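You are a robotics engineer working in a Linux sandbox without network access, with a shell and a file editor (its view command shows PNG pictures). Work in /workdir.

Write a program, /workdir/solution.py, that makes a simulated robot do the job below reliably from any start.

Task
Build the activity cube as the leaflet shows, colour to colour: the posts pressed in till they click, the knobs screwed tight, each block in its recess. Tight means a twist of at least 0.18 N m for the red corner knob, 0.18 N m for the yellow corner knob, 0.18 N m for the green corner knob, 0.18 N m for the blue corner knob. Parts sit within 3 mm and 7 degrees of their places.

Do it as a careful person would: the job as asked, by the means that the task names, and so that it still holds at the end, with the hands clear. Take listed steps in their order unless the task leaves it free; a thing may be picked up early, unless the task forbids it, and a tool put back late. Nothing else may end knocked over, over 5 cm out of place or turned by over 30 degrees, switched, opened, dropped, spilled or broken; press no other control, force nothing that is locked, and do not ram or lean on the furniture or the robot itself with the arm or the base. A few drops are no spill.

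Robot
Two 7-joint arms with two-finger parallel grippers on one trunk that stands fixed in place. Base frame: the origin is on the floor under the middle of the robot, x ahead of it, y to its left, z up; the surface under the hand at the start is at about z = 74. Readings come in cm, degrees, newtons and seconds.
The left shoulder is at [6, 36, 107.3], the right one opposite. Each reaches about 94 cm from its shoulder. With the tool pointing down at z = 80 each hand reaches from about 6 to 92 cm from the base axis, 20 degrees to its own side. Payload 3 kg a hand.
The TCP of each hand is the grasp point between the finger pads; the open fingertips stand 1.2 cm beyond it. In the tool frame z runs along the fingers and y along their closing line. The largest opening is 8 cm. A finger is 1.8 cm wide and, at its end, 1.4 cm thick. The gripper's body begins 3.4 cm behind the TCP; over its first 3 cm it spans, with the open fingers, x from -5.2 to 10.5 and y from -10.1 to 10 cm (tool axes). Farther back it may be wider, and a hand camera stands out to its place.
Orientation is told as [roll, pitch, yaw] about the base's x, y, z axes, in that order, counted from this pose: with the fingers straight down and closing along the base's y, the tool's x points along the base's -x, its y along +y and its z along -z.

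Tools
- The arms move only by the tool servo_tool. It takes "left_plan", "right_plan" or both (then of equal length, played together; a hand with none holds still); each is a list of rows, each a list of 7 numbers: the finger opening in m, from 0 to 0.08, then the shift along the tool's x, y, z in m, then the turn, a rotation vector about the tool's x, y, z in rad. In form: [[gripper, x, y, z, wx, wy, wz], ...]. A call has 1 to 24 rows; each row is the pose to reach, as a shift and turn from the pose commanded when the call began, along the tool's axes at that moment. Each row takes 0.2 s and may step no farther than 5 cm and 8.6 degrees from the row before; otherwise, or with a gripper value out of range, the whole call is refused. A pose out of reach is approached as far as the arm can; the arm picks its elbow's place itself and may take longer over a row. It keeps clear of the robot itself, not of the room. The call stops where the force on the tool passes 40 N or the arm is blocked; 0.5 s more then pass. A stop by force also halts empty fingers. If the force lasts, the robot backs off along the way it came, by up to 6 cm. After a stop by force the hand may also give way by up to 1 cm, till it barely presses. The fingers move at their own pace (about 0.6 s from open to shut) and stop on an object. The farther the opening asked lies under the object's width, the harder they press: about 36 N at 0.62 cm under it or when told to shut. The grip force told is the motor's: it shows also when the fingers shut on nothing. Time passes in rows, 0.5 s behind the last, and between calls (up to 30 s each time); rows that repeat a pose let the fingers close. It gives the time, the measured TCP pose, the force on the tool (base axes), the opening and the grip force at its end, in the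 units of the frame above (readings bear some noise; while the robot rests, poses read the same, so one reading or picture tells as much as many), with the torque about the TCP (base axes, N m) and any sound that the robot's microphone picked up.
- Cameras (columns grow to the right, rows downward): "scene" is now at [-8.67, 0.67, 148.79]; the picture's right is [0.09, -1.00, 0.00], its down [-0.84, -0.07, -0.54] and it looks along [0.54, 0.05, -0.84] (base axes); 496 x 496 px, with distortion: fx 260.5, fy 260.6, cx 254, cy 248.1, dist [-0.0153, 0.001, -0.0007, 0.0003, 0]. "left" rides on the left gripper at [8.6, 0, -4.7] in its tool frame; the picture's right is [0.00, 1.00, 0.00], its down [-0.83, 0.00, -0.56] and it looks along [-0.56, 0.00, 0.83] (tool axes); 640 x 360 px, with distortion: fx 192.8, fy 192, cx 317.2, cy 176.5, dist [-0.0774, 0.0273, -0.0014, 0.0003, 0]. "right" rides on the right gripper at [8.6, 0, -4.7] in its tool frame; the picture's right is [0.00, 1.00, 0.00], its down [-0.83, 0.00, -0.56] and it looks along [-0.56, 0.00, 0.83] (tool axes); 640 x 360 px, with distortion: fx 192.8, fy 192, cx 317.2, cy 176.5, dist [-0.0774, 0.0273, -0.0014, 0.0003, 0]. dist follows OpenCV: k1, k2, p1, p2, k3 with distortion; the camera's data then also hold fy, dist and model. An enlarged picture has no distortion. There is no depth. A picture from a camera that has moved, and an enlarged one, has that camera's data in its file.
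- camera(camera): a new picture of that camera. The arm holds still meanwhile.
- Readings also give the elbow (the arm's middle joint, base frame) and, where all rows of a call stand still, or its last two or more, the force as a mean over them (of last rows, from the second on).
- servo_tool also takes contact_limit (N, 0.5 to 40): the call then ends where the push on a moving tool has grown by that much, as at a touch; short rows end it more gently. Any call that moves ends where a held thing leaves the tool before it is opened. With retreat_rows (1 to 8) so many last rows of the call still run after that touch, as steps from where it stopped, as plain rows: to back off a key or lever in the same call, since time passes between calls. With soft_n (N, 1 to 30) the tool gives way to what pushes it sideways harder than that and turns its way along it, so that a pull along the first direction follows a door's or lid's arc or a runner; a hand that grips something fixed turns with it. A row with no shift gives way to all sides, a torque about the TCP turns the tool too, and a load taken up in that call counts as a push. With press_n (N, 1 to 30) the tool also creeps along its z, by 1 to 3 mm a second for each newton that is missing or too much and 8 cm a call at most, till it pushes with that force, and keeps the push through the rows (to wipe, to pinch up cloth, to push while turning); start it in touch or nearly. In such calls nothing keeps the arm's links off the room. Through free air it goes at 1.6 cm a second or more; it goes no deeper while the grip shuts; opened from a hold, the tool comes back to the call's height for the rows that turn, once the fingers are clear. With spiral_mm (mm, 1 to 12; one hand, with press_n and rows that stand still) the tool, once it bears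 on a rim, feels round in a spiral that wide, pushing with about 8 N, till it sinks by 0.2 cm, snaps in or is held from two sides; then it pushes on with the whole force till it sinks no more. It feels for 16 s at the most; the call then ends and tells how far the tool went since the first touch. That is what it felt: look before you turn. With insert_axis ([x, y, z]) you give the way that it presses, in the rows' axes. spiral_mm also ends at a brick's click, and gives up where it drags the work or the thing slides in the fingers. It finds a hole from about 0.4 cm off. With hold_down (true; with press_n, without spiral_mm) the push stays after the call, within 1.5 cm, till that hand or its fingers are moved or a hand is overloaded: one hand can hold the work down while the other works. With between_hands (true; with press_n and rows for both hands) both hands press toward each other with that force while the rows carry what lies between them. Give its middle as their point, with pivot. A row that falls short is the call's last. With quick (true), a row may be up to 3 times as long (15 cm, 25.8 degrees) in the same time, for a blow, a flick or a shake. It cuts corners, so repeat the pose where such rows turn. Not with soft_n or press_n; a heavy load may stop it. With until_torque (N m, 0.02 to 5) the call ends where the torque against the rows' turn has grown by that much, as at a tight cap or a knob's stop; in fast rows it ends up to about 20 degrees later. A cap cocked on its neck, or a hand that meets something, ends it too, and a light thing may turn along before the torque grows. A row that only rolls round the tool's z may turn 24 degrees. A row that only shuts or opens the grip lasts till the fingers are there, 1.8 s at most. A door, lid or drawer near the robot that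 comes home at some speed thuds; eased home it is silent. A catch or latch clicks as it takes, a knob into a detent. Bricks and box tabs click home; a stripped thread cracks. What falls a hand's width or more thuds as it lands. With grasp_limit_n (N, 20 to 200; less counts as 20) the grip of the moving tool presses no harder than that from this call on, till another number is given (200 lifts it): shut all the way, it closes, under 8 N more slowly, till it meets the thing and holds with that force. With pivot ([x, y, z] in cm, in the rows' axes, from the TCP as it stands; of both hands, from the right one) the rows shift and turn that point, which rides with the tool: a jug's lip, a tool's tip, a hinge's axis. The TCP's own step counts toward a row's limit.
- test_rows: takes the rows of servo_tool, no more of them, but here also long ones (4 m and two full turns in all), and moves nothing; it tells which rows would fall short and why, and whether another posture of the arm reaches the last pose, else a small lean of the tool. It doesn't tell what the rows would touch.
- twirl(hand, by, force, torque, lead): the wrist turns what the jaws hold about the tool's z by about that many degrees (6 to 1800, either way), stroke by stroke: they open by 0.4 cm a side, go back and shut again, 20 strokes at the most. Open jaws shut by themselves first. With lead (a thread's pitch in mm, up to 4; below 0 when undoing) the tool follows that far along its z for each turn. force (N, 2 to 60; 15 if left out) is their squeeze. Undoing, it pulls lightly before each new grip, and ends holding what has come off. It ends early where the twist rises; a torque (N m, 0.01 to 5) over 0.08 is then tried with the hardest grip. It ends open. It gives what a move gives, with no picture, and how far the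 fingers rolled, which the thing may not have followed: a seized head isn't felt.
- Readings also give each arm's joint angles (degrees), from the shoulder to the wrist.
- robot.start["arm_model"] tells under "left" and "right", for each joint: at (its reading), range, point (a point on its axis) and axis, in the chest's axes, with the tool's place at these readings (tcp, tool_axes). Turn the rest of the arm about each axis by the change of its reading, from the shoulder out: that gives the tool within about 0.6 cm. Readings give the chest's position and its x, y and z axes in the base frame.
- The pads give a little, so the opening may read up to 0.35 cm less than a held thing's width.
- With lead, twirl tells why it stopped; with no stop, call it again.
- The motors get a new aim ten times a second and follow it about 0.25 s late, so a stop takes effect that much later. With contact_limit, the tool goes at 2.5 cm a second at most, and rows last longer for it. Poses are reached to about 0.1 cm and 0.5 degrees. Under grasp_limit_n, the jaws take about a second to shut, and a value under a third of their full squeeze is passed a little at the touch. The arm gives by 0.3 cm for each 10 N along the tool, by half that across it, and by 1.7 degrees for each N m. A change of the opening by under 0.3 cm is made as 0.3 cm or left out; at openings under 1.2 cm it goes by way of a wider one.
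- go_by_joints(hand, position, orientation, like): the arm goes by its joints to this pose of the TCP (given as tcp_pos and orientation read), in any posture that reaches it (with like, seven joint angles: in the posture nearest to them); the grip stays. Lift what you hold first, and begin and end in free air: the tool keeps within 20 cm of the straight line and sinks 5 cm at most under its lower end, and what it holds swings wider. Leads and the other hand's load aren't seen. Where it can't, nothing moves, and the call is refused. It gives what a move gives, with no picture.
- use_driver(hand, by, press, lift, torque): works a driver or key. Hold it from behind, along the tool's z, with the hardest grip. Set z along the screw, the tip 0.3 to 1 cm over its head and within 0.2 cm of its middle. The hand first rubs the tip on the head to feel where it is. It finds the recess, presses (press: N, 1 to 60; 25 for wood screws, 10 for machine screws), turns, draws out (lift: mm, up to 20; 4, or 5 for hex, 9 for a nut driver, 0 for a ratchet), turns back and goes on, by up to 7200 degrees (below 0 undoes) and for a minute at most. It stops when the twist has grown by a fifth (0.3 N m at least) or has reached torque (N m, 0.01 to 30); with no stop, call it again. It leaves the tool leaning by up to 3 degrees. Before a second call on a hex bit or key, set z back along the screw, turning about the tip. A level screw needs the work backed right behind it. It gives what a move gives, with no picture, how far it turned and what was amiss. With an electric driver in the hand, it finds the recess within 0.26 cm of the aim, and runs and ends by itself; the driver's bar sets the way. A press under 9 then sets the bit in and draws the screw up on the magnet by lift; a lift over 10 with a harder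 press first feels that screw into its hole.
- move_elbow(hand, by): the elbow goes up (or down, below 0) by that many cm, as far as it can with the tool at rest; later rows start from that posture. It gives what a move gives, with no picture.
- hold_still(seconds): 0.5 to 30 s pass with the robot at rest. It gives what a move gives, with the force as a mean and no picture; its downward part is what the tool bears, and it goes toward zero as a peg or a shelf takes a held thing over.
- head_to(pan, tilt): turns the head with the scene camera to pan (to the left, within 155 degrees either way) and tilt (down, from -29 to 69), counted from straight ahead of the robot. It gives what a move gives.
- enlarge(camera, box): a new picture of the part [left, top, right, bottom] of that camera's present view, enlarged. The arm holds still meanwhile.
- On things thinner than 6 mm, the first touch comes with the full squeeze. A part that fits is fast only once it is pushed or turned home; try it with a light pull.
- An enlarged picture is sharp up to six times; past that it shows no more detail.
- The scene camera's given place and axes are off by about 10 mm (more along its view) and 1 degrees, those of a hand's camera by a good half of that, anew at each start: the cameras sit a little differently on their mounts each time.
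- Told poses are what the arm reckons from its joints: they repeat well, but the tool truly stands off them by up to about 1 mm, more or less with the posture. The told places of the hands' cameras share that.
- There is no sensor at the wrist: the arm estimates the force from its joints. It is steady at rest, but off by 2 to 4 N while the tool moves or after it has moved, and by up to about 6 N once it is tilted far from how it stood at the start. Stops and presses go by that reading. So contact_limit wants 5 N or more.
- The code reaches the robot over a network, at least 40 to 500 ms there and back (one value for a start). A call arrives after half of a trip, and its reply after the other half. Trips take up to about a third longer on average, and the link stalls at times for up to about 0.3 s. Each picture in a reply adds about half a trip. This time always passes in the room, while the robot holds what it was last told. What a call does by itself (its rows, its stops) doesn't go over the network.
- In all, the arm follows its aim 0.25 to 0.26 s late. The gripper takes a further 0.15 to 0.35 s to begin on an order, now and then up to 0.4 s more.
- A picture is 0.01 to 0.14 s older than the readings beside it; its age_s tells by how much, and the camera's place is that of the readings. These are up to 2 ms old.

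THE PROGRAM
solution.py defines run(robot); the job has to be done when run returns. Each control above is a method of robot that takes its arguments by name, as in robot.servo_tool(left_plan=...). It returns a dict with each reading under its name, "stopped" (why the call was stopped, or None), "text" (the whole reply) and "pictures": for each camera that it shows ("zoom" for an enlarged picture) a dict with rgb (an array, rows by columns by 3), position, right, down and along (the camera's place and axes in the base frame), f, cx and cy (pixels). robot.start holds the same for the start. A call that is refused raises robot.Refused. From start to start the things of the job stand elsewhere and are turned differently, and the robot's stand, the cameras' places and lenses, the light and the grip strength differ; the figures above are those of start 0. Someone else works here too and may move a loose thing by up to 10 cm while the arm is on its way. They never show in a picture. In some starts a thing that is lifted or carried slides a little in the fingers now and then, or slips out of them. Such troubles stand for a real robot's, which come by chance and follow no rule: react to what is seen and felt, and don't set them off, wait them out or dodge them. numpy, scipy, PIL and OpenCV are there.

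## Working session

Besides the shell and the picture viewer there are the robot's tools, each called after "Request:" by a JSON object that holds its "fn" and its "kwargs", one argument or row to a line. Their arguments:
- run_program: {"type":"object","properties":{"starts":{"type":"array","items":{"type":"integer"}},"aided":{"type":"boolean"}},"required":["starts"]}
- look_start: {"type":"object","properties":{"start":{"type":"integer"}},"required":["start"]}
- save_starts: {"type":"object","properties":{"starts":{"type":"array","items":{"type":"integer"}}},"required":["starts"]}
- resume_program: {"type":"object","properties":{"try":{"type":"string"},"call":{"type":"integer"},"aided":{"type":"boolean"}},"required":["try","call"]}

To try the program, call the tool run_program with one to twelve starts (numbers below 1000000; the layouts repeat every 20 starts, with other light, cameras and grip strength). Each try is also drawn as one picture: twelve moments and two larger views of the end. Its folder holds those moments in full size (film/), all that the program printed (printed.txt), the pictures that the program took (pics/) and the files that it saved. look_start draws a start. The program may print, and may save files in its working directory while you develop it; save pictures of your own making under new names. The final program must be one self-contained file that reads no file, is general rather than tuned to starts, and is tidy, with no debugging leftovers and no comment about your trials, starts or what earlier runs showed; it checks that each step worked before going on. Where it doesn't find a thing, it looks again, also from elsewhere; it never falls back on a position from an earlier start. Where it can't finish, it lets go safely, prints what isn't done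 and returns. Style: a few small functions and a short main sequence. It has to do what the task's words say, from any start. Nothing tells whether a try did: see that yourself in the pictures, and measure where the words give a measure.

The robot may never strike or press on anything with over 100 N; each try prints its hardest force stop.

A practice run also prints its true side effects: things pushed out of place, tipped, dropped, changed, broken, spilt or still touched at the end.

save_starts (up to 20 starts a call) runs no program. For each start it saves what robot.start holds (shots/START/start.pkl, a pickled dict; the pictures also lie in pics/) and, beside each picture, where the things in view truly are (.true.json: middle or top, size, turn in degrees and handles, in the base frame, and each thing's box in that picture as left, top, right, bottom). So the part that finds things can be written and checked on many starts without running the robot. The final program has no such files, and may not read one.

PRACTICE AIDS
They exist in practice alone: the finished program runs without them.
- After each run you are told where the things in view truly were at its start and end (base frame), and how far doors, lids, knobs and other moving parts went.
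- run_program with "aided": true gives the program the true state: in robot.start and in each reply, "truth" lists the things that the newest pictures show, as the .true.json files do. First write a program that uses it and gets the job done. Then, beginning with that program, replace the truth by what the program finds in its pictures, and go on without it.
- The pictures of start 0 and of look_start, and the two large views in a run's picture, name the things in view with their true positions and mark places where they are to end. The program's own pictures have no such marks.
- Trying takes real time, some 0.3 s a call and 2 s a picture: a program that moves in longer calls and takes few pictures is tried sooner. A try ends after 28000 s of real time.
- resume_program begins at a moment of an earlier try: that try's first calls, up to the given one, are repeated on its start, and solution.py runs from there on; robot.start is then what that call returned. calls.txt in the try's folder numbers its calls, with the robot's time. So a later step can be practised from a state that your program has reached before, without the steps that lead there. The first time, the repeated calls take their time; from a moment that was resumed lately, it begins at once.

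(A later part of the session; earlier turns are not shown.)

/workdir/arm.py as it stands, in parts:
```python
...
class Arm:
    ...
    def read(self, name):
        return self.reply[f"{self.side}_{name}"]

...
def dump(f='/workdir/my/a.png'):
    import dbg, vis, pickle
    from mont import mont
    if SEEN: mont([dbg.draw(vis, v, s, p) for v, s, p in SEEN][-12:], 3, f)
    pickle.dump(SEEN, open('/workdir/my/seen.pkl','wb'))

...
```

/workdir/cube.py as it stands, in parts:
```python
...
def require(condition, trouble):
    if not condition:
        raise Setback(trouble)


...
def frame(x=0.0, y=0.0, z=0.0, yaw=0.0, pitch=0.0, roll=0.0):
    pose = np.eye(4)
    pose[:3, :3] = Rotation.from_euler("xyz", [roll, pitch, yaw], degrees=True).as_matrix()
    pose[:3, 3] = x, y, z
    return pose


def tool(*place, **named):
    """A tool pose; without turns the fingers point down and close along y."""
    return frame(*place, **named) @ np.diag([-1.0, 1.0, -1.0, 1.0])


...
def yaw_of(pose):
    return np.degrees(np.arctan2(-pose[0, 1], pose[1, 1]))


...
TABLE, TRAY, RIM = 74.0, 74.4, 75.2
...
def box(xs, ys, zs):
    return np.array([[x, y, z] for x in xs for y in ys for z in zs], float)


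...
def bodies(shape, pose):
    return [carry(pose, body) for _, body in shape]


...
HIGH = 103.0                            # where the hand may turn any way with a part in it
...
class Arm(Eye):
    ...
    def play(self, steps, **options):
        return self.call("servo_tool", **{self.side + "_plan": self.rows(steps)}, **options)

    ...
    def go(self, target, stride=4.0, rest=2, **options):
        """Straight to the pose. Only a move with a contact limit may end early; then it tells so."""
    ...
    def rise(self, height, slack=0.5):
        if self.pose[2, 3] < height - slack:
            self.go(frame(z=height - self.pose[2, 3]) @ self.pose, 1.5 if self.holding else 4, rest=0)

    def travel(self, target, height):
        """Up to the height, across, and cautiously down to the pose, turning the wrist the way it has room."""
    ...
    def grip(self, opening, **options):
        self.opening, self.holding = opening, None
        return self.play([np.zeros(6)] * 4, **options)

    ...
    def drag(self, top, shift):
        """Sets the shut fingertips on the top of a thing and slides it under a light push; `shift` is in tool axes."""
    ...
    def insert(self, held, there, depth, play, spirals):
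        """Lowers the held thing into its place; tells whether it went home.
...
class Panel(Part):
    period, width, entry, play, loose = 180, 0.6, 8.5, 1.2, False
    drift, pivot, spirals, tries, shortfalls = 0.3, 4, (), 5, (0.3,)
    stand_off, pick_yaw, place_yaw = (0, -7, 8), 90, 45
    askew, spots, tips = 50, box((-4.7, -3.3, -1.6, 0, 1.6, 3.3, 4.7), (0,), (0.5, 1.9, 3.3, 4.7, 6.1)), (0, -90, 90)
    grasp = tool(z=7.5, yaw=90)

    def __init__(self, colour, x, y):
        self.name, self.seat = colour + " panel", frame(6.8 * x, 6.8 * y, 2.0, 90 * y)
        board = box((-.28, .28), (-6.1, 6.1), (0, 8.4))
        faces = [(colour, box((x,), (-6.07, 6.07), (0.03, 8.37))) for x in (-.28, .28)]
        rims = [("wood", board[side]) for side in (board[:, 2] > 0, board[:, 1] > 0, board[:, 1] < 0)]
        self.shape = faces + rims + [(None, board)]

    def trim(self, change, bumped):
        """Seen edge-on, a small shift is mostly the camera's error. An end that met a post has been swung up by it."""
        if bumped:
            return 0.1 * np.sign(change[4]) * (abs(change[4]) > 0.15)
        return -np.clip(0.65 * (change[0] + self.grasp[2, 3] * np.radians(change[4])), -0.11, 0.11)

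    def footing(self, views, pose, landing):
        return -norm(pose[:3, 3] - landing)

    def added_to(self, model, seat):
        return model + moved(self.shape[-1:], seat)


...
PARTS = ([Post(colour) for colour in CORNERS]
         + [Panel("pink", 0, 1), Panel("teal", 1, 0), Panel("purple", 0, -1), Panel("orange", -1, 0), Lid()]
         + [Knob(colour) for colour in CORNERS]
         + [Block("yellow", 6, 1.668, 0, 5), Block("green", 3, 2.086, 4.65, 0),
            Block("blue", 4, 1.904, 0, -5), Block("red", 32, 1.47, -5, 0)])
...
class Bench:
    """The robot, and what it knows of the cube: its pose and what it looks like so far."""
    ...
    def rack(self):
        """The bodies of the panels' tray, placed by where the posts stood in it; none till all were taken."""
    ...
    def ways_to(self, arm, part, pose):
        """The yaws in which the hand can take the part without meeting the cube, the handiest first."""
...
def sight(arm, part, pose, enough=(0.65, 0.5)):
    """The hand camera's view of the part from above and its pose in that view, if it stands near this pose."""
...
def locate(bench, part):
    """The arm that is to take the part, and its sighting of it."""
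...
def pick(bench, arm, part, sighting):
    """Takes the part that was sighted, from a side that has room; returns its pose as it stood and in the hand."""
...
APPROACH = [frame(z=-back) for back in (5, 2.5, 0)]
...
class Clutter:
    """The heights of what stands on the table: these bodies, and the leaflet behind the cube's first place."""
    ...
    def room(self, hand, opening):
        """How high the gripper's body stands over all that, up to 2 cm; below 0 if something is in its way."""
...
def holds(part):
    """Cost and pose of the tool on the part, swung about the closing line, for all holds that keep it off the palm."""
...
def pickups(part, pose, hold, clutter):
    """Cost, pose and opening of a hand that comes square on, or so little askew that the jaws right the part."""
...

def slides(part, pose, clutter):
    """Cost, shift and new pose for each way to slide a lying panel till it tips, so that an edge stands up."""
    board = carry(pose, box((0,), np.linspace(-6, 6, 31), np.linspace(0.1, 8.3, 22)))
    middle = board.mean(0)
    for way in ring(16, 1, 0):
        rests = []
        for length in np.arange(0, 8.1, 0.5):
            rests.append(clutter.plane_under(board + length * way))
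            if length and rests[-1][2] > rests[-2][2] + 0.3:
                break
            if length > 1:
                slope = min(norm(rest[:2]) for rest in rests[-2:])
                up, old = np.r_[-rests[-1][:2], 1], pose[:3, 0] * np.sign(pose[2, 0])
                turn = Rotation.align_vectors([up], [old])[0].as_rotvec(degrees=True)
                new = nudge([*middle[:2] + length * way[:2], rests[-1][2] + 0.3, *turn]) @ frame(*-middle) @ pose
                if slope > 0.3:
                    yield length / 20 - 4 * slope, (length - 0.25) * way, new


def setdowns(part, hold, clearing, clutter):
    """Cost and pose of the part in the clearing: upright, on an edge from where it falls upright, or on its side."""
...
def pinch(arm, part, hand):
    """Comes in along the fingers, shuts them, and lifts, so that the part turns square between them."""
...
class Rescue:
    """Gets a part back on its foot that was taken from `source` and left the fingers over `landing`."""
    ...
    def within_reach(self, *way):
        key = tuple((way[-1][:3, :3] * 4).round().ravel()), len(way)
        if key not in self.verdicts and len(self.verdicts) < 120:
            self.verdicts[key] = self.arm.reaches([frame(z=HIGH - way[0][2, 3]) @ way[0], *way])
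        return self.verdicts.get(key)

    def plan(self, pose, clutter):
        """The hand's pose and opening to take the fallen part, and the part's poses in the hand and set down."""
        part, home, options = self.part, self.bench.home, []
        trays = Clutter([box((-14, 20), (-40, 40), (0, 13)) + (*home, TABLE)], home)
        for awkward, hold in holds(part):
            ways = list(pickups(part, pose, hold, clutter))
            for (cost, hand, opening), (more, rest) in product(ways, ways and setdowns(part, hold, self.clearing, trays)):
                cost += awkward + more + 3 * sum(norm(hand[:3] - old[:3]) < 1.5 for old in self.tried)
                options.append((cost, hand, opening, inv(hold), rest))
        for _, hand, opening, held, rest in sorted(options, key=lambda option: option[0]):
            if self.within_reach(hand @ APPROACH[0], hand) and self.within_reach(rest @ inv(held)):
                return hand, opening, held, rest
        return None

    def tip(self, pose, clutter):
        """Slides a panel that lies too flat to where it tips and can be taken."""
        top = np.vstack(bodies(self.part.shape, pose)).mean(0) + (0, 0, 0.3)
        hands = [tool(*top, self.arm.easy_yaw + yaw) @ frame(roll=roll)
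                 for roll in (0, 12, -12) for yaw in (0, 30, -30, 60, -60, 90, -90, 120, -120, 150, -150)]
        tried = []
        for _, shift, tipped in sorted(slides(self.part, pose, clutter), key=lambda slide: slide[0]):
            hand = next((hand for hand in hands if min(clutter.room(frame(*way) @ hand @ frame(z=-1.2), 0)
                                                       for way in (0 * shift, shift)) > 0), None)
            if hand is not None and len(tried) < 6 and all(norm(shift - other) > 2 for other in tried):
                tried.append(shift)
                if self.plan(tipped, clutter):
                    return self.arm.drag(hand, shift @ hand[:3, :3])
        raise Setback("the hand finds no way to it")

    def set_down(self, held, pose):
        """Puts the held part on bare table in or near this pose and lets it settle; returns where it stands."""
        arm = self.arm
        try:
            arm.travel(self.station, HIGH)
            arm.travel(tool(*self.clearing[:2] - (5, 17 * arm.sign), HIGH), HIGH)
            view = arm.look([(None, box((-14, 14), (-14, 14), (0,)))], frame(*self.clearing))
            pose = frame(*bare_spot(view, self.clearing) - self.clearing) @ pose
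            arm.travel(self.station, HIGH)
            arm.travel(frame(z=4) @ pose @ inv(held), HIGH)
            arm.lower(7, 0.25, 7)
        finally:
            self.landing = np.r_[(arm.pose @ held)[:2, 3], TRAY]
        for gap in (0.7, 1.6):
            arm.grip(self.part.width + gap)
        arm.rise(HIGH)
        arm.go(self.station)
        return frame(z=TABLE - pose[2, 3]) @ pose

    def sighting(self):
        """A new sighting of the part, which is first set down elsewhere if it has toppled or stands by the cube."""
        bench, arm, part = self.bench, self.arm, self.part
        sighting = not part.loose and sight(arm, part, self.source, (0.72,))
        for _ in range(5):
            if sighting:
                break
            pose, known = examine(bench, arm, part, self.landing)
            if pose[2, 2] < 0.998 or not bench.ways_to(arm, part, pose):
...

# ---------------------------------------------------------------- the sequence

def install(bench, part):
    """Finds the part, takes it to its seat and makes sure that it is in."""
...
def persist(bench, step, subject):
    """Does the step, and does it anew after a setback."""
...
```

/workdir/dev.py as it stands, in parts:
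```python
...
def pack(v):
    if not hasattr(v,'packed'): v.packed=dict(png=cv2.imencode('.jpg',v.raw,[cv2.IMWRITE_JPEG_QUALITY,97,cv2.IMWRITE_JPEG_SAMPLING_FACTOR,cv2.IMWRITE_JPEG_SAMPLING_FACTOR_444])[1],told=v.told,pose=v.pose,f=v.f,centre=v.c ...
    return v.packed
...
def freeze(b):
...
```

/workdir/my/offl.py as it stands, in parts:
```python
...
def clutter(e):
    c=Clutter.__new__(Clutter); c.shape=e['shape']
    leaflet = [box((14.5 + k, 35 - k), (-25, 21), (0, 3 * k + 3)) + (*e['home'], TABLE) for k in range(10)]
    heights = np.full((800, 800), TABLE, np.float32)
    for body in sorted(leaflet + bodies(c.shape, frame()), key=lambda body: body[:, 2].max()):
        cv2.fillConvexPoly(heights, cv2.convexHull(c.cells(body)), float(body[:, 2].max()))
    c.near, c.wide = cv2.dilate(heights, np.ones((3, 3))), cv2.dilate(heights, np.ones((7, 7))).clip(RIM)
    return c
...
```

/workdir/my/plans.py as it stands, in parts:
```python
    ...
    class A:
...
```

```bash
cd /workdir && cat sc118.py && cat drop3.py && cat dev.py && cat my/plans.py
```

```text
import sys,pickle,traceback; sys.path.insert(0,'/workdir')
import numpy as np, cube as C, dev, drop3, cv2
from cube import *
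class Proxy:
    def __init__(s,r):
        s._r=r; s.start=dict(r.hold_still(seconds=.5)); s.start['pictures']={k:r.camera(camera=k)['pictures'][k] for k in('left','right')}
    def __getattr__(s,n): return getattr(s._r,n)
def watch(b,p):
    pl,call=Rescue.plan,C.pinch
    def plan(self,pose,known):
        r=pl(self,pose,known); c=np.vstack(bodies(p.shape,pose))
        if r is None: print('no plan',c.mean(0),np.degrees(np.arccos(abs(pose[2,0]))).round()); return r
        h,op,held,rest=r; ask=np.degrees(np.arccos(min(1,abs((pose@inv(held))[:3,1]@h[:3,1])))).round()
        print('plan',c.mean(0),np.degrees(np.arccos(abs(pose[2,0]))).round(),'askew',ask,'at',h[:3,3],'z',h[:3,2],'y',h[:3,1],'hold',inv(held)[:3,3],'tip',rest[2,2].round(2),'call',dev.N[0]); return r
    Rescue.plan=plan
    go,grip=Arm.go,Arm.grip
    def note(a,what):
        if sys._getframe(2).f_code.co_name in('pinch','set_down') and what!='go':
            a.robot.enlarge(camera='right',box=[120,100,520,360]); print('   ',what,a.pose[:3,3],'w',a.width,drop3.truth(b,p))
    def g(s,*a,**k): r=go(s,*a,**k); note(s,'go'); return r
    def h(s,*a,**k): r=grip(s,*a,**k); note(s,'grip'); return r
    Arm.go,Arm.grip=g,h
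def main(robot):
    b=Bench(Proxy(robot)); a=b.right; p=PARTS[7]
    a.fix,a.gain,b.cube=pickle.load(open('/workdir/my/cal118.pkl','rb')); b.home=b.cube[:2,3]
    b.sources={q:frame(x,-28.3,TRAY) for q,x in zip(PARTS,(61,48.6,67.2,54.8))}
    for q in PARTS[:7]: b.model=q.added_to(b.model,q.seat)
    watch(b,p); print(drop3.truth(b,p))
    try:
        R=Rescue(b,a,p,frame(61,-17.8,TRAY),np.array([61,-17.8,TRAY])); s=R.sighting(); print('stands',step_of(s[1]),drop3.truth(b,p))
    except Setback as x: print('END',x)
def run(robot): dev.run(robot,main)
"""drop each part once, let the program recover it"""
import sys,pickle,traceback; sys.path.insert(0,'/workdir')
import numpy as np, cube as C, dev
from cube import *
def truth(b,p):
    colour,kind=p.name.split()
    for bx in ([130,130,430,430],[250,100,490,340],[20,100,260,340]):
        r=b.right.robot.enlarge(camera='scene',box=bx)
        t=[t for t in r.get('truth',[]) if colour in t['name'] and kind in t['name']]
        if t: return t[0]['centre'],t[0]['yaw'],t[0]['tilt']
OUT=[]
def watch():
    ex,pl,pa,bs=C.examine,Rescue.plan,C.pose_among,C.bare_spot
    def pose_among(p,views,known,landing):
        OUT[-1].update(views=[dev.pack(v) for v in views],known=known)
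        r=pa(p,views,known,landing); OUT[-1].update(pose=r[0],share=r[1]); return r
    def examine(b,a,p,landing):
        e=dict(part=p.name,landing=landing.copy(),home=b.home,side=a.side,cube=b.cube,source=SRC[0]); OUT.append(e)
        pose,known=ex(b,a,p,landing); own=np.vstack([x for _,x in p.shape])
        dev.log('=  examined',carry(pose,(own.min(0)+own.max(0))/2),'tilt',np.degrees(np.arccos(pose[2,2])).round(),'share',round(e['share'],2),'entry',len(OUT)-1)
        print('    seen',len(OUT)-1,'tilt',np.degrees(np.arccos(pose[2,2])).round(),round(e['share'],2))
        return pose,known
    def plan(self,pose,known):
        r=hand,op,held,rest=pl(self,pose,known); put=rest@inv(held); ask=np.degrees(np.arccos(min(1,abs((pose@inv(held))[:3,1]@hand[:3,1])))).round()
        OUT[-1].update(hand=hand,op=op,call=dev.N[0]); print('      askew',ask,'tip',rest[2,2].round(2))
        dev.log('=  plan askew',ask,'hand',hand[:3,3],'z',hand[:3,2],'x',hand[:3,0],'op',round(op,1),'hold',inv(held)[:3,3],inv(held)[:3,2],'| put',put[:3,3],'z',put[:3,2],'x',put[:3,0],'tip',rest[2,2].round(2),'call',dev.N[0])
        return r
    def bare_spot(v,near):
        r=bs(v,near); OUT[-1]['bare']=dev.pack(v),near; dev.log('=  bare',r-near); return r
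    C.examine,Rescue.plan,C.pose_among,C.bare_spot=examine,plan,pose_among,bare_spot
SRC=[None]
def trial(b,p,rng,jit,tilt):
    arm,s=C.locate(b,p)
    for k in range(4):
        source,held=C.pick(b,arm,p,s); SRC[0]=source
        try:
            arm.rise(arm.pose[2,3]+rng.uniform(6,14))
            arm.go(frame(*rng.normal(0,jit,2))@arm.pose@frame(pitch=rng.normal(0,tilt),roll=rng.normal(0,.75*tilt)))
        except Slip: print('   (slip)')
        landing=np.r_[(arm.pose@held)[:2,3],TRAY]
        arm.grip(p.width+.6); arm.play([np.zeros(6)]*5)
        t=truth(b,p); dev.log('=  dropped',p.name,t,'call',dev.N[0])
        if t is None and p.name!='blue post' or t and t[2]>2: print(p.name,t)
        STATES.append(dict(call=dev.N[0],part=p.name,bench=dev.freeze(b),side=arm.side,source=source,landing=landing.copy(),order=[q.name for q in C.PARTS]))
        n=len(OUT); s=Rescue(b,arm,p,source,landing).sighting()
        if len(OUT)>n: break
    for a in b.arms: a.park()
    u=truth(b,p); dev.log('=  after',u); print('  ->',p.name,u)
STATES=[]
def main(robot):
    watch(); b=Bench(robot)
    persist(b,b.calibrate,b.right); persist(b,b.calibrate,b.left); persist(b,b.draw_near,b.left)
    rng=np.random.default_rng(int(abs(robot.start['right_tcp_pos'][0]*1000+robot.start['left_tcp_pos'][1]*77))+SALT)
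    first=FIRST[rng.integers(len(FIRST))]; print('first',first)
    try:
        for i,p in enumerate(C.PARTS[:min(8,first+3)]):
            if i>=first: trial(b,p,rng,*((.45,3) if i<4 else (.7,3)))
            persist(b,lambda q:C.install(b,q),p)
            if i>=first: print('  installed')
    except Setback as x: print('END',p.name,str(x)[:60],truth(b,p))
    except Exception: print(traceback.format_exc()[-400:])
    finally: pickle.dump(OUT,open('fallen.pkl','wb')); pickle.dump(STATES,open('drops.pkl','wb'))
FIRST=[1,4,5,6,7]; SALT=0
def run(robot): dev.run(robot,main)
"""logging wrapper"""
import sys,pickle,time,os,cv2,numpy as np
sys.path.insert(0,'/workdir')
import cube as C
np.set_printoptions(suppress=True,precision=2,linewidth=200)
LOG=[];SEEN=[];T=[0]
def log(*a): LOG.append('%4d '%T[0]+' '.join(str(x) for x in a))
def wrap(owner,name,after):
    f=getattr(owner,name)
    def g(*a,**k):
        r=f(*a,**k); after(r,sys._getframe(1),*a,**k); return r
    setattr(owner,name,g)
_call=C.Arm.call
def call(self,name,**k):
    try: return _call(self,name,**k)
    finally:
        r=self.reply; T[0]=r['time_s']
        extra=[l for l in r['text'].split('\n') if not l.startswith(('time_s','left','right','chest','head','stop'))]
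        opt={a:b for a,b in k.items() if 'plan' not in a and a!='hand'}
        st=(r['stopped'] or '').replace('the force on the tool changed by as much as was asked','TOUCH').replace('; the commanded pose is now the measured one','')
        if 'TOUCH' in st: st=st[:st.index('TOUCH')+5]
        line=(self.side[0],name[:5],opt or '',r[self.side+'_tcp_pos'],r[self.side+'_orientation'],'F',r[self.side+'_contact_force'],'w',self.width,st[:200],extra or '')
        log('!' if (st and 'TOUCH' not in st) or extra else ('.' if opt else ' '),*line)
C.Arm.call=call
def after_fit(r,fr,view,shape,guess,slack=None,hidden=(),reach=None):
    who=fr.f_code.co_name
    while who in('seek','<genexpr>'): fr=fr.f_back; who=fr.f_code.co_name
    if who in('calibrate',) or isinstance(view,list): return
    log('  fit',who,len(SEEN),C.step_of(r[0])[[0,1,2,5]] if who!='in_hand' else '','d',C.step_of(C.inv(guess)@r[0]),round(r[1],2))
    SEEN.append(dict(who=who,view=pack(view),shape=shape,guess=guess,pose=r[0],hidden=list(hidden),slack=slack,share=r[1],part=PART[0]))
_vinit=C.View.__init__
def vinit(s,p,fix,gain=1): _vinit(s,p,fix,gain); s.raw,s.gain=np.uint8(p['rgb']),gain
C.View.__init__=vinit
def pack(v):
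    if not hasattr(v,'packed'): v.packed=dict(png=cv2.imencode('.jpg',v.raw,[cv2.IMWRITE_JPEG_QUALITY,97,cv2.IMWRITE_JPEG_SAMPLING_FACTOR,cv2.IMWRITE_JPEG_SAMPLING_FACTOR_444])[1],told=v.told,pose=v.pose,f=v.f,centre=v.centre,gain=v.gain)
    return v.packed
def unpack(d,M=C):
    p=d['told']; return M.View(dict(rgb=cv2.imdecode(d['png'],1),position=p[:3,3],right=p[:3,0],down=p[:3,1],along=p[:3,2],f=d['f'],cx=d['centre'][0]+.5,cy=d['centre'][1]+.5),C.inv(p)@d['pose'],d.get('gain',1))
PART=['']
N=[0];STATES=[];MARK=False
def freeze(b):
    r=b.left.robot
    for o in (b.left,b.right,b.head): o.robot=None
    keep=[a.reply for a in b.arms]
    for a in b.arms: a.reply={k:v for k,v in a.reply.items() if k!='pictures'}
    try: return pickle.dumps(b)
    finally:
        for o in (b.left,b.right,b.head): o.robot=r
        for a,k in zip(b.arms,keep): a.reply=k
class Counter:
    def __init__(s,r): s._r=r
    def __getattr__(s,n):
        v=getattr(s._r,n)
        if n in('start','Refused') or not callable(v): return v
        def g(*a,**k): N[0]+=1; return v(*a,**k)
        return g
def resumed(folder,index,count=99):
    """main that goes on from a saved state"""
    st=pickle.load(open(folder+'/states.pkl','rb'))[index]
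    def main(robot):
        b=pickle.loads(st['bench'])
        for o in (b.left,b.right,b.head): o.robot=robot
        N[0]=st['call']
        names=[p.name for p in C.PARTS]
        C.Bench.calibrate=C.Bench.draw_near=lambda s,a: None
        b.levels=dict.fromkeys(C.PARTS,C.TRAY); C.build(b,C.PARTS[names.index(st['part']):][:count])
    return main
def hook():
    wrap(C,'fit',after_fit)
    wrap(C,'astray',lambda r,fr,b,a,p,s: log('=  astray' if r else '   sits',p.name,C.step_of(C.inv(b.cube@s)@max(SEEN[-2:],key=lambda e:e['share'])['pose']),round(max(e['share'] for e in SEEN[-2:]),2)))
    wrap(C,'in_hand',lambda r,fr,a,p,h,d: log('=  held',p.name,C.step_of(r@C.inv(h)),d))
    wrap(C,'lift_between',lambda r,fr,s: log('   lift',round(r,2)))
    wrap(C,'likeliest',lambda r,fr,c,*a: log('   likeliest',type(c[0]).__name__,None if r is None else C.step_of(r)[[0,1,5]]))
    wrap(C.Arm,'calibrate',lambda r,fr,s,*a: log('=  calib',s.side,C.step_of(s.fix),C.step_of(r),s.gain))
    wrap(C.Arm,'insert',lambda r,fr,a,h,t,*_: log('=  insert',PART[0],r,C.step_of(C.inv(t)@a.pose@h)))
    f=C.install
    def install(b,p):
        PART[0]=p.name; b.right.play([np.zeros(6)]) if MARK else None; log('= ',p.name,'call',N[0])
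        STATES.append(dict(call=N[0],part=p.name,bench=freeze(b))); return f(b,p)
    C.install=install
    C.print=lambda *a: (log('!!',*a),print('%d'%T[0],PART[0],*a))
def run(robot,main=None):
    hook(); t=time.process_time()
    try: (main or C.run)(Counter(robot))
    finally:
        print('cpu',round(time.process_time()-t))
        open('log.txt','w').write('\n'.join(LOG)+'\n'); pickle.dump(SEEN,open('seen.pkl','wb')); pickle.dump(STATES,open('states.pkl','wb'))
import sys,pickle,glob,time,numpy as np
sys.path.insert(0,'/workdir')
import cube as C
from cube import *
np.set_printoptions(suppress=True,precision=1,linewidth=220)
SLOT={'purple':-9.3,'pink':-3.1,'orange':3.1,'teal':9.3}
def say(p,pose,src):
    c=np.vstack(bodies(p.shape[-1:],pose))
    return f"mid {c.mean(0)-src[:3,3]*(1,1,0)} z {c[:,2].min():.1f} {c[:,2].max():.1f} slope {np.degrees(np.arccos(abs(pose[2,0]))):.0f}"
def plan(e):
    p=[q for q in PARTS if q.name==e['part']][0]; b=Bench.__new__(Bench); b.home=e['home']; src=e['source']
    b.sources={q:frame(src[0,3]-SLOT[p.colour]+x,src[1,3]-10.5) for q,x in zip(PARTS,SLOT.values())}
    class A:
        sign=-1; easy_yaw=50; reaches=staticmethod(lambda w:True); travel=staticmethod(lambda *a:None)
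        drag=staticmethod(lambda h,s: print('      drag',h[:3,:3]@s,'yaw',round(yaw_of(h)),'z',h[:3,2]))
    t=time.process_time(); clutter=Clutter(bodies(e['known'],frame())+b.rack(),b.home); R=Rescue(b,A,p,src,None); pl=R.plan
    def plan(pose,cl):
        r=pl(pose,cl); head='      '+say(p,pose,src)
        if r is None: print(head,'no way'); return r
        h,op,held,rest=r; ask=np.degrees(np.arccos(min(1,abs((pose@inv(held))[:3,1]@h[:3,1]))))
        print(head,f'| askew {ask:.0f} z',h[:3,2],'y',h[:3,1],'hold',inv(held)[:3,3],inv(held)[:3,2],'tip',rest[2,2].round(1)); return r
    R.plan=plan; print(p.name)
    try: R.plan(e['pose'],clutter) or R.tip(e['pose'],clutter)
    except Setback as x: print('      NO WAY')
    print('      cpu',round(time.process_time()-t))
if __name__=='__main__':
    for e in pickle.load(open('my/r118.pkl','rb')): plan(e)
    for f in sorted(glob.glob('runs/037*/fallen.pkl')):
        for e in pickle.load(open(f,'rb')):
            if 'known' in e and 'panel' in e['part'] and e.get('share',0)>.4 and e['pose'][2,2]<.99: plan(e)
```

```bash
cd /workdir && sed -i 's/askew, spots, tips = 50, box((-4.7/askew, spots, tips = 53, box((-4.7/' cube.py && time python my/plans.py
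```

```text
orange panel
      mid [-4.1 -2.2 77.2] z 76.9 77.6 slope 1 no way
      mid [-4.1  4.8 77. ] z 74.2 79.8 slope 21 | askew 50 z [ 0.4  0.2 -0.9] y [0.5 0.8 0.4] hold [-0.  -4.7  7. ] [ 0.   0.9 -0.3] tip 1.0
      drag [0.  6.7 0. ] yaw 80 z [ 0.  0. -1.]
      cpu 7
orange panel
      mid [-2.4 -3.5 77.3] z 76.9 77.7 slope 1 no way
      NO WAY
      cpu 3
purple panel
      mid [-7.7  1.9 75.2] z 74.0 76.3 slope 10 no way
      mid [-1.7  4.4 76.9] z 75.2 78.7 slope 21 | askew 50 z [-0.3 -0.3 -0.9] y [-0.9 -0.3  0.4] hold [0.  3.3 1.4] [-0.  -0.5  0.9] tip 0.0
      drag [5.8 2.4 0. ] yaw -10 z [ 0.  0. -1.]
      cpu 6
teal panel
      mid [-2.9  0.5 79.7] z 76.7 82.7 slope 42 no way
      mid [-2.9  6.  79.8] z 75.5 84.1 slope 49 | askew 10 z [ 0.5 -0.1 -0.8] y [-0.8 -0.2 -0.5] hold [0.  3.3 7. ] [-0. -0. -1.] tip 1.0
      drag [0.  5.2 0. ] yaw 50 z [ 0.  0. -1.]
      cpu 7
purple panel
      mid [-5.2  2.5 75.4] z 74.0 76.8 slope 15 no way
      mid [-1.   0.8 77.3] z 74.7 79.8 slope 23 | askew 52 z [-0.1  0.5 -0.9] y [-0.4  0.8  0.5] hold [-0.  -5.1  0.9] [0.  0.6 0.8] tip 0.0
      drag [ 3.9 -1.6  0. ] yaw 50 z [ 0.2 -0.1 -1. ]
      cpu 6
purple panel
      mid [-0.2 -3.  79.8] z 74.3 85.3 slope 89 | askew 0 z [-0.   0.2 -1. ] y [-1.  -0.1 -0. ] hold [0.  4.7 7. ] [-0. -0. -1.] tip 1.0
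      cpu 8
orange panel
      mid [10.   0.4 76.2] z 74.0 78.4 slope 22 | askew 40 z [ 0.5  0.  -0.9] y [0.9 0.  0.5] hold [-0.  -1.6  1.4] [0.  0.2 1. ] tip 0.0
      cpu 3
purple panel
      mid [ 6.9 -0.3 77.3] z 77.0 77.6 slope 0 no way
      mid [ 5.   4.4 77.1] z 74.6 79.7 slope 22 | askew 40 z [ 0.   0.5 -0.9] y [0.  0.9 0.5] hold [0.  4.7 4.2] [-0. -1. -0.] tip 0.0
      drag [-1.8  4.4 -0. ] yaw 80 z [ 0.2 -0.  -1. ]
      cpu 6
purple panel
      mid [ 7.3  2.3 77.3] z 77.0 77.6 slope 0 no way
      mid [ 6.   5.5 76.7] z 74.2 79.3 slope 20 | askew 50 z [ 0.2  0.3 -0.9] y [0.3 0.9 0.3] hold [-0.  -4.7  4.2] [0.  1.  0.2] tip 0.0
      drag [-1.2  3.   0. ] yaw 80 z [ 0.2 -0.  -1. ]
      cpu 5
purple panel
      mid [ 8.   6.9 76.4] z 74.0 78.7 slope 19 | askew 52 z [ 0.2  0.3 -0.9] y [0.6 0.7 0.4] hold [0.  5.3 1.2] [-0.  -0.9  0.3] tip 0.0
      cpu 2
purple panel
      mid [ 7.6  8.5 76. ] z 73.9 78.1 slope 17 no way
      NO WAY
      cpu 3
orange panel
      mid [-4.1 -1.4 77.2] z 76.9 77.5 slope 0 no way
      mid [-4.1  4.6 77. ] z 74.5 79.6 slope 21 | askew 50 z [ 0.3  0.3 -0.9] y [0.3 0.9 0.3] hold [-0.  -4.7  7. ] [ 0.   0.9 -0.3] tip 1.0
      drag [-0.   5.7  0. ] yaw 50 z [ 0.  0. -1.]
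      cpu 6
purple panel
      mid [-11.2  12.2  74.3] z 74.0 74.7 slope 0 no way
      NO WAY
      cpu 3
orange panel
      mid [ 2.  -2.3 77. ] z 74.4 79.7 slope 19 | askew 50 z [ 0.3  0.3 -0.9] y [-0.3 -0.9 -0.4] hold [0.  4.7 7. ] [-0.  -0.9 -0.3] tip 1.0
      cpu 3
real	1m9.294s
user	1m8.115s
sys	0m0.252s
```

```bash
cd /workdir && python - <<'EOF'
s=open('cube.py').read()
a=s.index("    def plan(self, pose, clutter):")
b=s.index("    def set_down(self, held, pose):")
s=s[:a]+'''    def plan(self, pose, clutter):
        """The hand's pose and opening to take the fallen part, and its poses in the hand and set down; or nothing."""
        part, home, options = self.part, self.bench.home, []
        trays = Clutter([box((-14, 20), (-40, 40), (0, 13)) + (*home, TABLE)], home)
        for awkward, hold in holds(part):
            ways = list(pickups(part, pose, hold, clutter))
            rests = setdowns(part, hold, self.clearing, trays) if ways else ()
            for (cost, hand, opening), (more, rest) in product(ways, rests):
                cost += awkward + more + 3 * sum(norm(hand[:3] - old[:3]) < 1.5 for old in self.tried)
                options.append((cost, hand, opening, inv(hold), rest))
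        for _, hand, opening, held, rest in sorted(options, key=lambda option: option[0]):
            if self.within_reach(hand @ APPROACH[0], hand) and self.within_reach(rest @ inv(held)):
                return hand, opening, held, rest
        return None

    def slide_plan(self, pose, clutter):
        """The hand's pose and the shift that slide a flat panel to where it tips and can be taken; or nothing."""
        top, tried = np.vstack(bodies(self.part.shape, pose)).mean(0) + (0, 0, 0.3), []
        hands = [tool(*top, self.arm.easy_yaw + yaw) @ frame(roll=roll)
                 for roll in (0, 12, -12) for yaw in sorted(range(-150, 151, 30), key=abs)]
        for _, shift, tipped in sorted(slides(self.part, pose, clutter), key=lambda slide: slide[0]):
            free = [hand for hand in hands
                    if all(clutter.room(frame(*way) @ hand @ frame(z=-1.2), 0) > 0 for way in (0 * shift, shift))]
            if free and len(tried) < 6 and all(norm(shift - other) > 2 for other in tried):
                tried.append(shift)
                if self.plan(tipped, clutter):
                    return free[0], shift @ free[0][:3, :3]
        return None

'''+s[b:]
a=s.index("    def sighting(self):")
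b=s.index("# ---------------------------------------------------------------- the sequence")
s=s[:a]+'''    def fetch(self, pose, clutter):
        """One try to get the fallen part to the clearing; gives its pose there, or nothing."""
        arm = self.arm
        arm.travel(self.station, HIGH)
        plan = self.plan(pose, clutter)
        slide = not plan and isinstance(self.part, Panel) and self.slide_plan(pose, clutter)
        require(plan or slide, "the hand finds no way to it")
        try:
            if plan:
                hand, arm.opening, held, rest = plan
                self.tried.append(hand)
                pinch(arm, self.part, hand)
                return self.set_down(held, rest)
            arm.drag(*slide)
        except Setback as trouble:
            print("Setback:", trouble)
            arm.grip(min(8.0, arm.width + 1.4))
        return None

    def sighting(self):
        """A new sighting of the part, which is first set down elsewhere if it has toppled or stands by the cube."""
        bench, arm, part = self.bench, self.arm, self.part
        sighting = not part.loose and sight(arm, part, self.source, (0.72,))
        for _ in range(8):
            if sighting:
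                break
            pose, known = examine(bench, arm, part, self.landing)
            if pose[2, 2] < 0.998 or not bench.ways_to(arm, part, pose):
                pose = self.fetch(pose, Clutter(bodies(known, frame()) + bench.rack(), bench.home))
            if pose is not None and pose[2, 2] > 0.8:
                sighting = sight(arm, part, frame(*pose[:3, 3], yaw_of(pose)))
        require(sighting, "it cannot be stood up")
        bench.levels[part] = sighting[1][2, 3]
        return sighting


'''+s[b:]
open('cube.py','w').write(s)

s=open('my/plans.py').read()
s=s.replace("""    try: R.plan(e['pose'],clutter) or R.tip(e['pose'],clutter)
    except Setback as x: print('      NO WAY')""","""    if not R.plan(e['pose'],clutter):
        sl=R.slide_plan(e['pose'],clutter)
        A.drag(*sl) if sl else print('      NO WAY')""")
open('my/plans.py','w').write(s)
EOF
awk 'length>120' cube.py; python my/unused.py cube.py
cat > drop5.py <<'EOF'
"""drop each panel till it topples, let the program recover it"""
import sys,pickle,traceback; sys.path.insert(0,'/workdir')
import numpy as np, cube as C, dev, drop3
from cube import *
OUT=[];SRC=[None];STATES=[]
def say(p,pose):
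    c=np.vstack(bodies(p.shape,pose))
    return f"{(c.mean(0)-SRC[0][:3,3]*(1,1,0)).round(1)} sl {np.degrees(np.arccos(min(1,abs(pose[2,0])))):.0f} up {pose[2,2]:.1f}"
def watch():
    ex,pl,pa,sp=C.examine,Rescue.plan,C.pose_among,Rescue.slide_plan
    def pose_among(p,views,known,landing):
        OUT[-1].update(views=[dev.pack(v) for v in views],known=known)
        r=pa(p,views,known,landing); OUT[-1].update(pose=r[0],share=r[1]); return r
    def examine(b,a,p,landing):
        e=dict(part=p.name,landing=landing.copy(),home=b.home,side=a.side,cube=b.cube,source=SRC[0],rack=b.rack(),call=dev.N[0]); OUT.append(e)
        pose,known=ex(b,a,p,landing)
        dev.log('=  examined',say(p,pose),'share',round(e['share'],2),'entry',len(OUT)-1)
        print('  #%d'%(len(OUT)-1),say(p,pose),round(e['share'],1))
        return pose,known
    def plan(self,pose,known):
        r=pl(self,pose,known)
        if r and sys._getframe(1).f_code.co_name=='fetch':
            hand,op,held,rest=r; put=rest@inv(held); ask=np.degrees(np.arccos(min(1,abs((pose@inv(held))[:3,1]@hand[:3,1])))).round()
            OUT[-1].update(hand=hand,op=op); print('   askew',ask)
            dev.log('=  plan askew',ask,'hand',hand[:3,3],'z',hand[:3,2],'y',hand[:3,1],'op',round(op,1),'hold',inv(held)[:3,3],inv(held)[:3,2],'| put',put[:3,3],'z',put[:3,2],'tip',rest[2,2].round(2),'call',dev.N[0])
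        return r
    def slide_plan(self,pose,cl):
        r=sp(self,pose,cl)
        if r: print('   slide',(r[0][:3,:3]@r[1])[:2].round(1)); dev.log('=  slide',r[0][:3,:3]@r[1],'call',dev.N[0])
        return r
    C.examine,Rescue.plan,C.pose_among,Rescue.slide_plan=examine,plan,pose_among,slide_plan
def trial(b,p,rng):
    arm,s=C.locate(b,p)
    for k in range(4):
        source,held=C.pick(b,arm,p,s); SRC[0]=source
        try:
            arm.rise(arm.pose[2,3]+rng.uniform(6,14))
            arm.go(frame(*rng.normal(0,.8+.3*k,2))@arm.pose@frame(pitch=rng.normal(0,3),roll=rng.normal(0,3+k)))
        except Slip: print('   (slip)')
        landing=np.r_[(arm.pose@held)[:2,3],TRAY]
        arm.grip(p.width+.6); arm.play([np.zeros(6)]*5)
        dev.log('=  dropped',p.name,'call',dev.N[0])
        STATES.append(dict(call=dev.N[0],part=p.name,bench=dev.freeze(b),side=arm.side,source=source,landing=landing.copy()))
        n=len(OUT); s=Rescue(b,arm,p,source,landing).sighting()
        if len(OUT)>n: break
def main(robot):
    watch(); b=Bench(robot)
    persist(b,b.calibrate,b.right); persist(b,b.calibrate,b.left); persist(b,b.draw_near,b.left)
    rng=np.random.default_rng(int(abs(robot.start['right_tcp_pos'][0]*1000+robot.start['left_tcp_pos'][1]*77))+SALT)
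    first=FIRST[rng.integers(len(FIRST))]
    try:
        for i,p in enumerate(C.PARTS[:8]):
            if i>=first: print(p.name); trial(b,p,rng)
            persist(b,lambda q:C.install(b,q),p)
            if i>=first: print('  installed')
    except Setback as x: print('END',p.name,str(x)[:60])
    except Exception: print(traceback.format_exc()[-400:])
    finally: pickle.dump(OUT,open('fallen.pkl','wb')); pickle.dump(STATES,open('drops.pkl','wb'))
FIRST=[4,5,6,6,7,7]; SALT=1
def run(robot): dev.run(robot,main)
EOF
cp cube.py my/cube_v9b.py
printf "import sys; sys.path.insert(0,'/workdir')\nfrom drop5 import run\n" > solution.py
python -c "import drop5"; du -sh runs; df -h /workdir | tail -1
```

```text
unused arg slides part
unused def run
unused arg trim change
unused arg trim bumped
unused arg footing views
unused arg footing landing
unused arg fasten arm
unused arg fasten there
unused arg footing landing
unused arg footing views
unused arg added_to model
unused arg footing landing
unused attr stand 706
unused attr stand 707
22G	runs
/dev/vda        252G   24G   58G  30% /
```

```bash
cd /workdir && sed -i 's/def slides(part, pose, clutter):/def slides(pose, clutter):/; s/sorted(slides(self.part, pose, clutter)/sorted(slides(pose, clutter)/' cube.py && cp cube.py my/cube_v9b.py && python -c "import drop5"
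```

```text
(no output)
```

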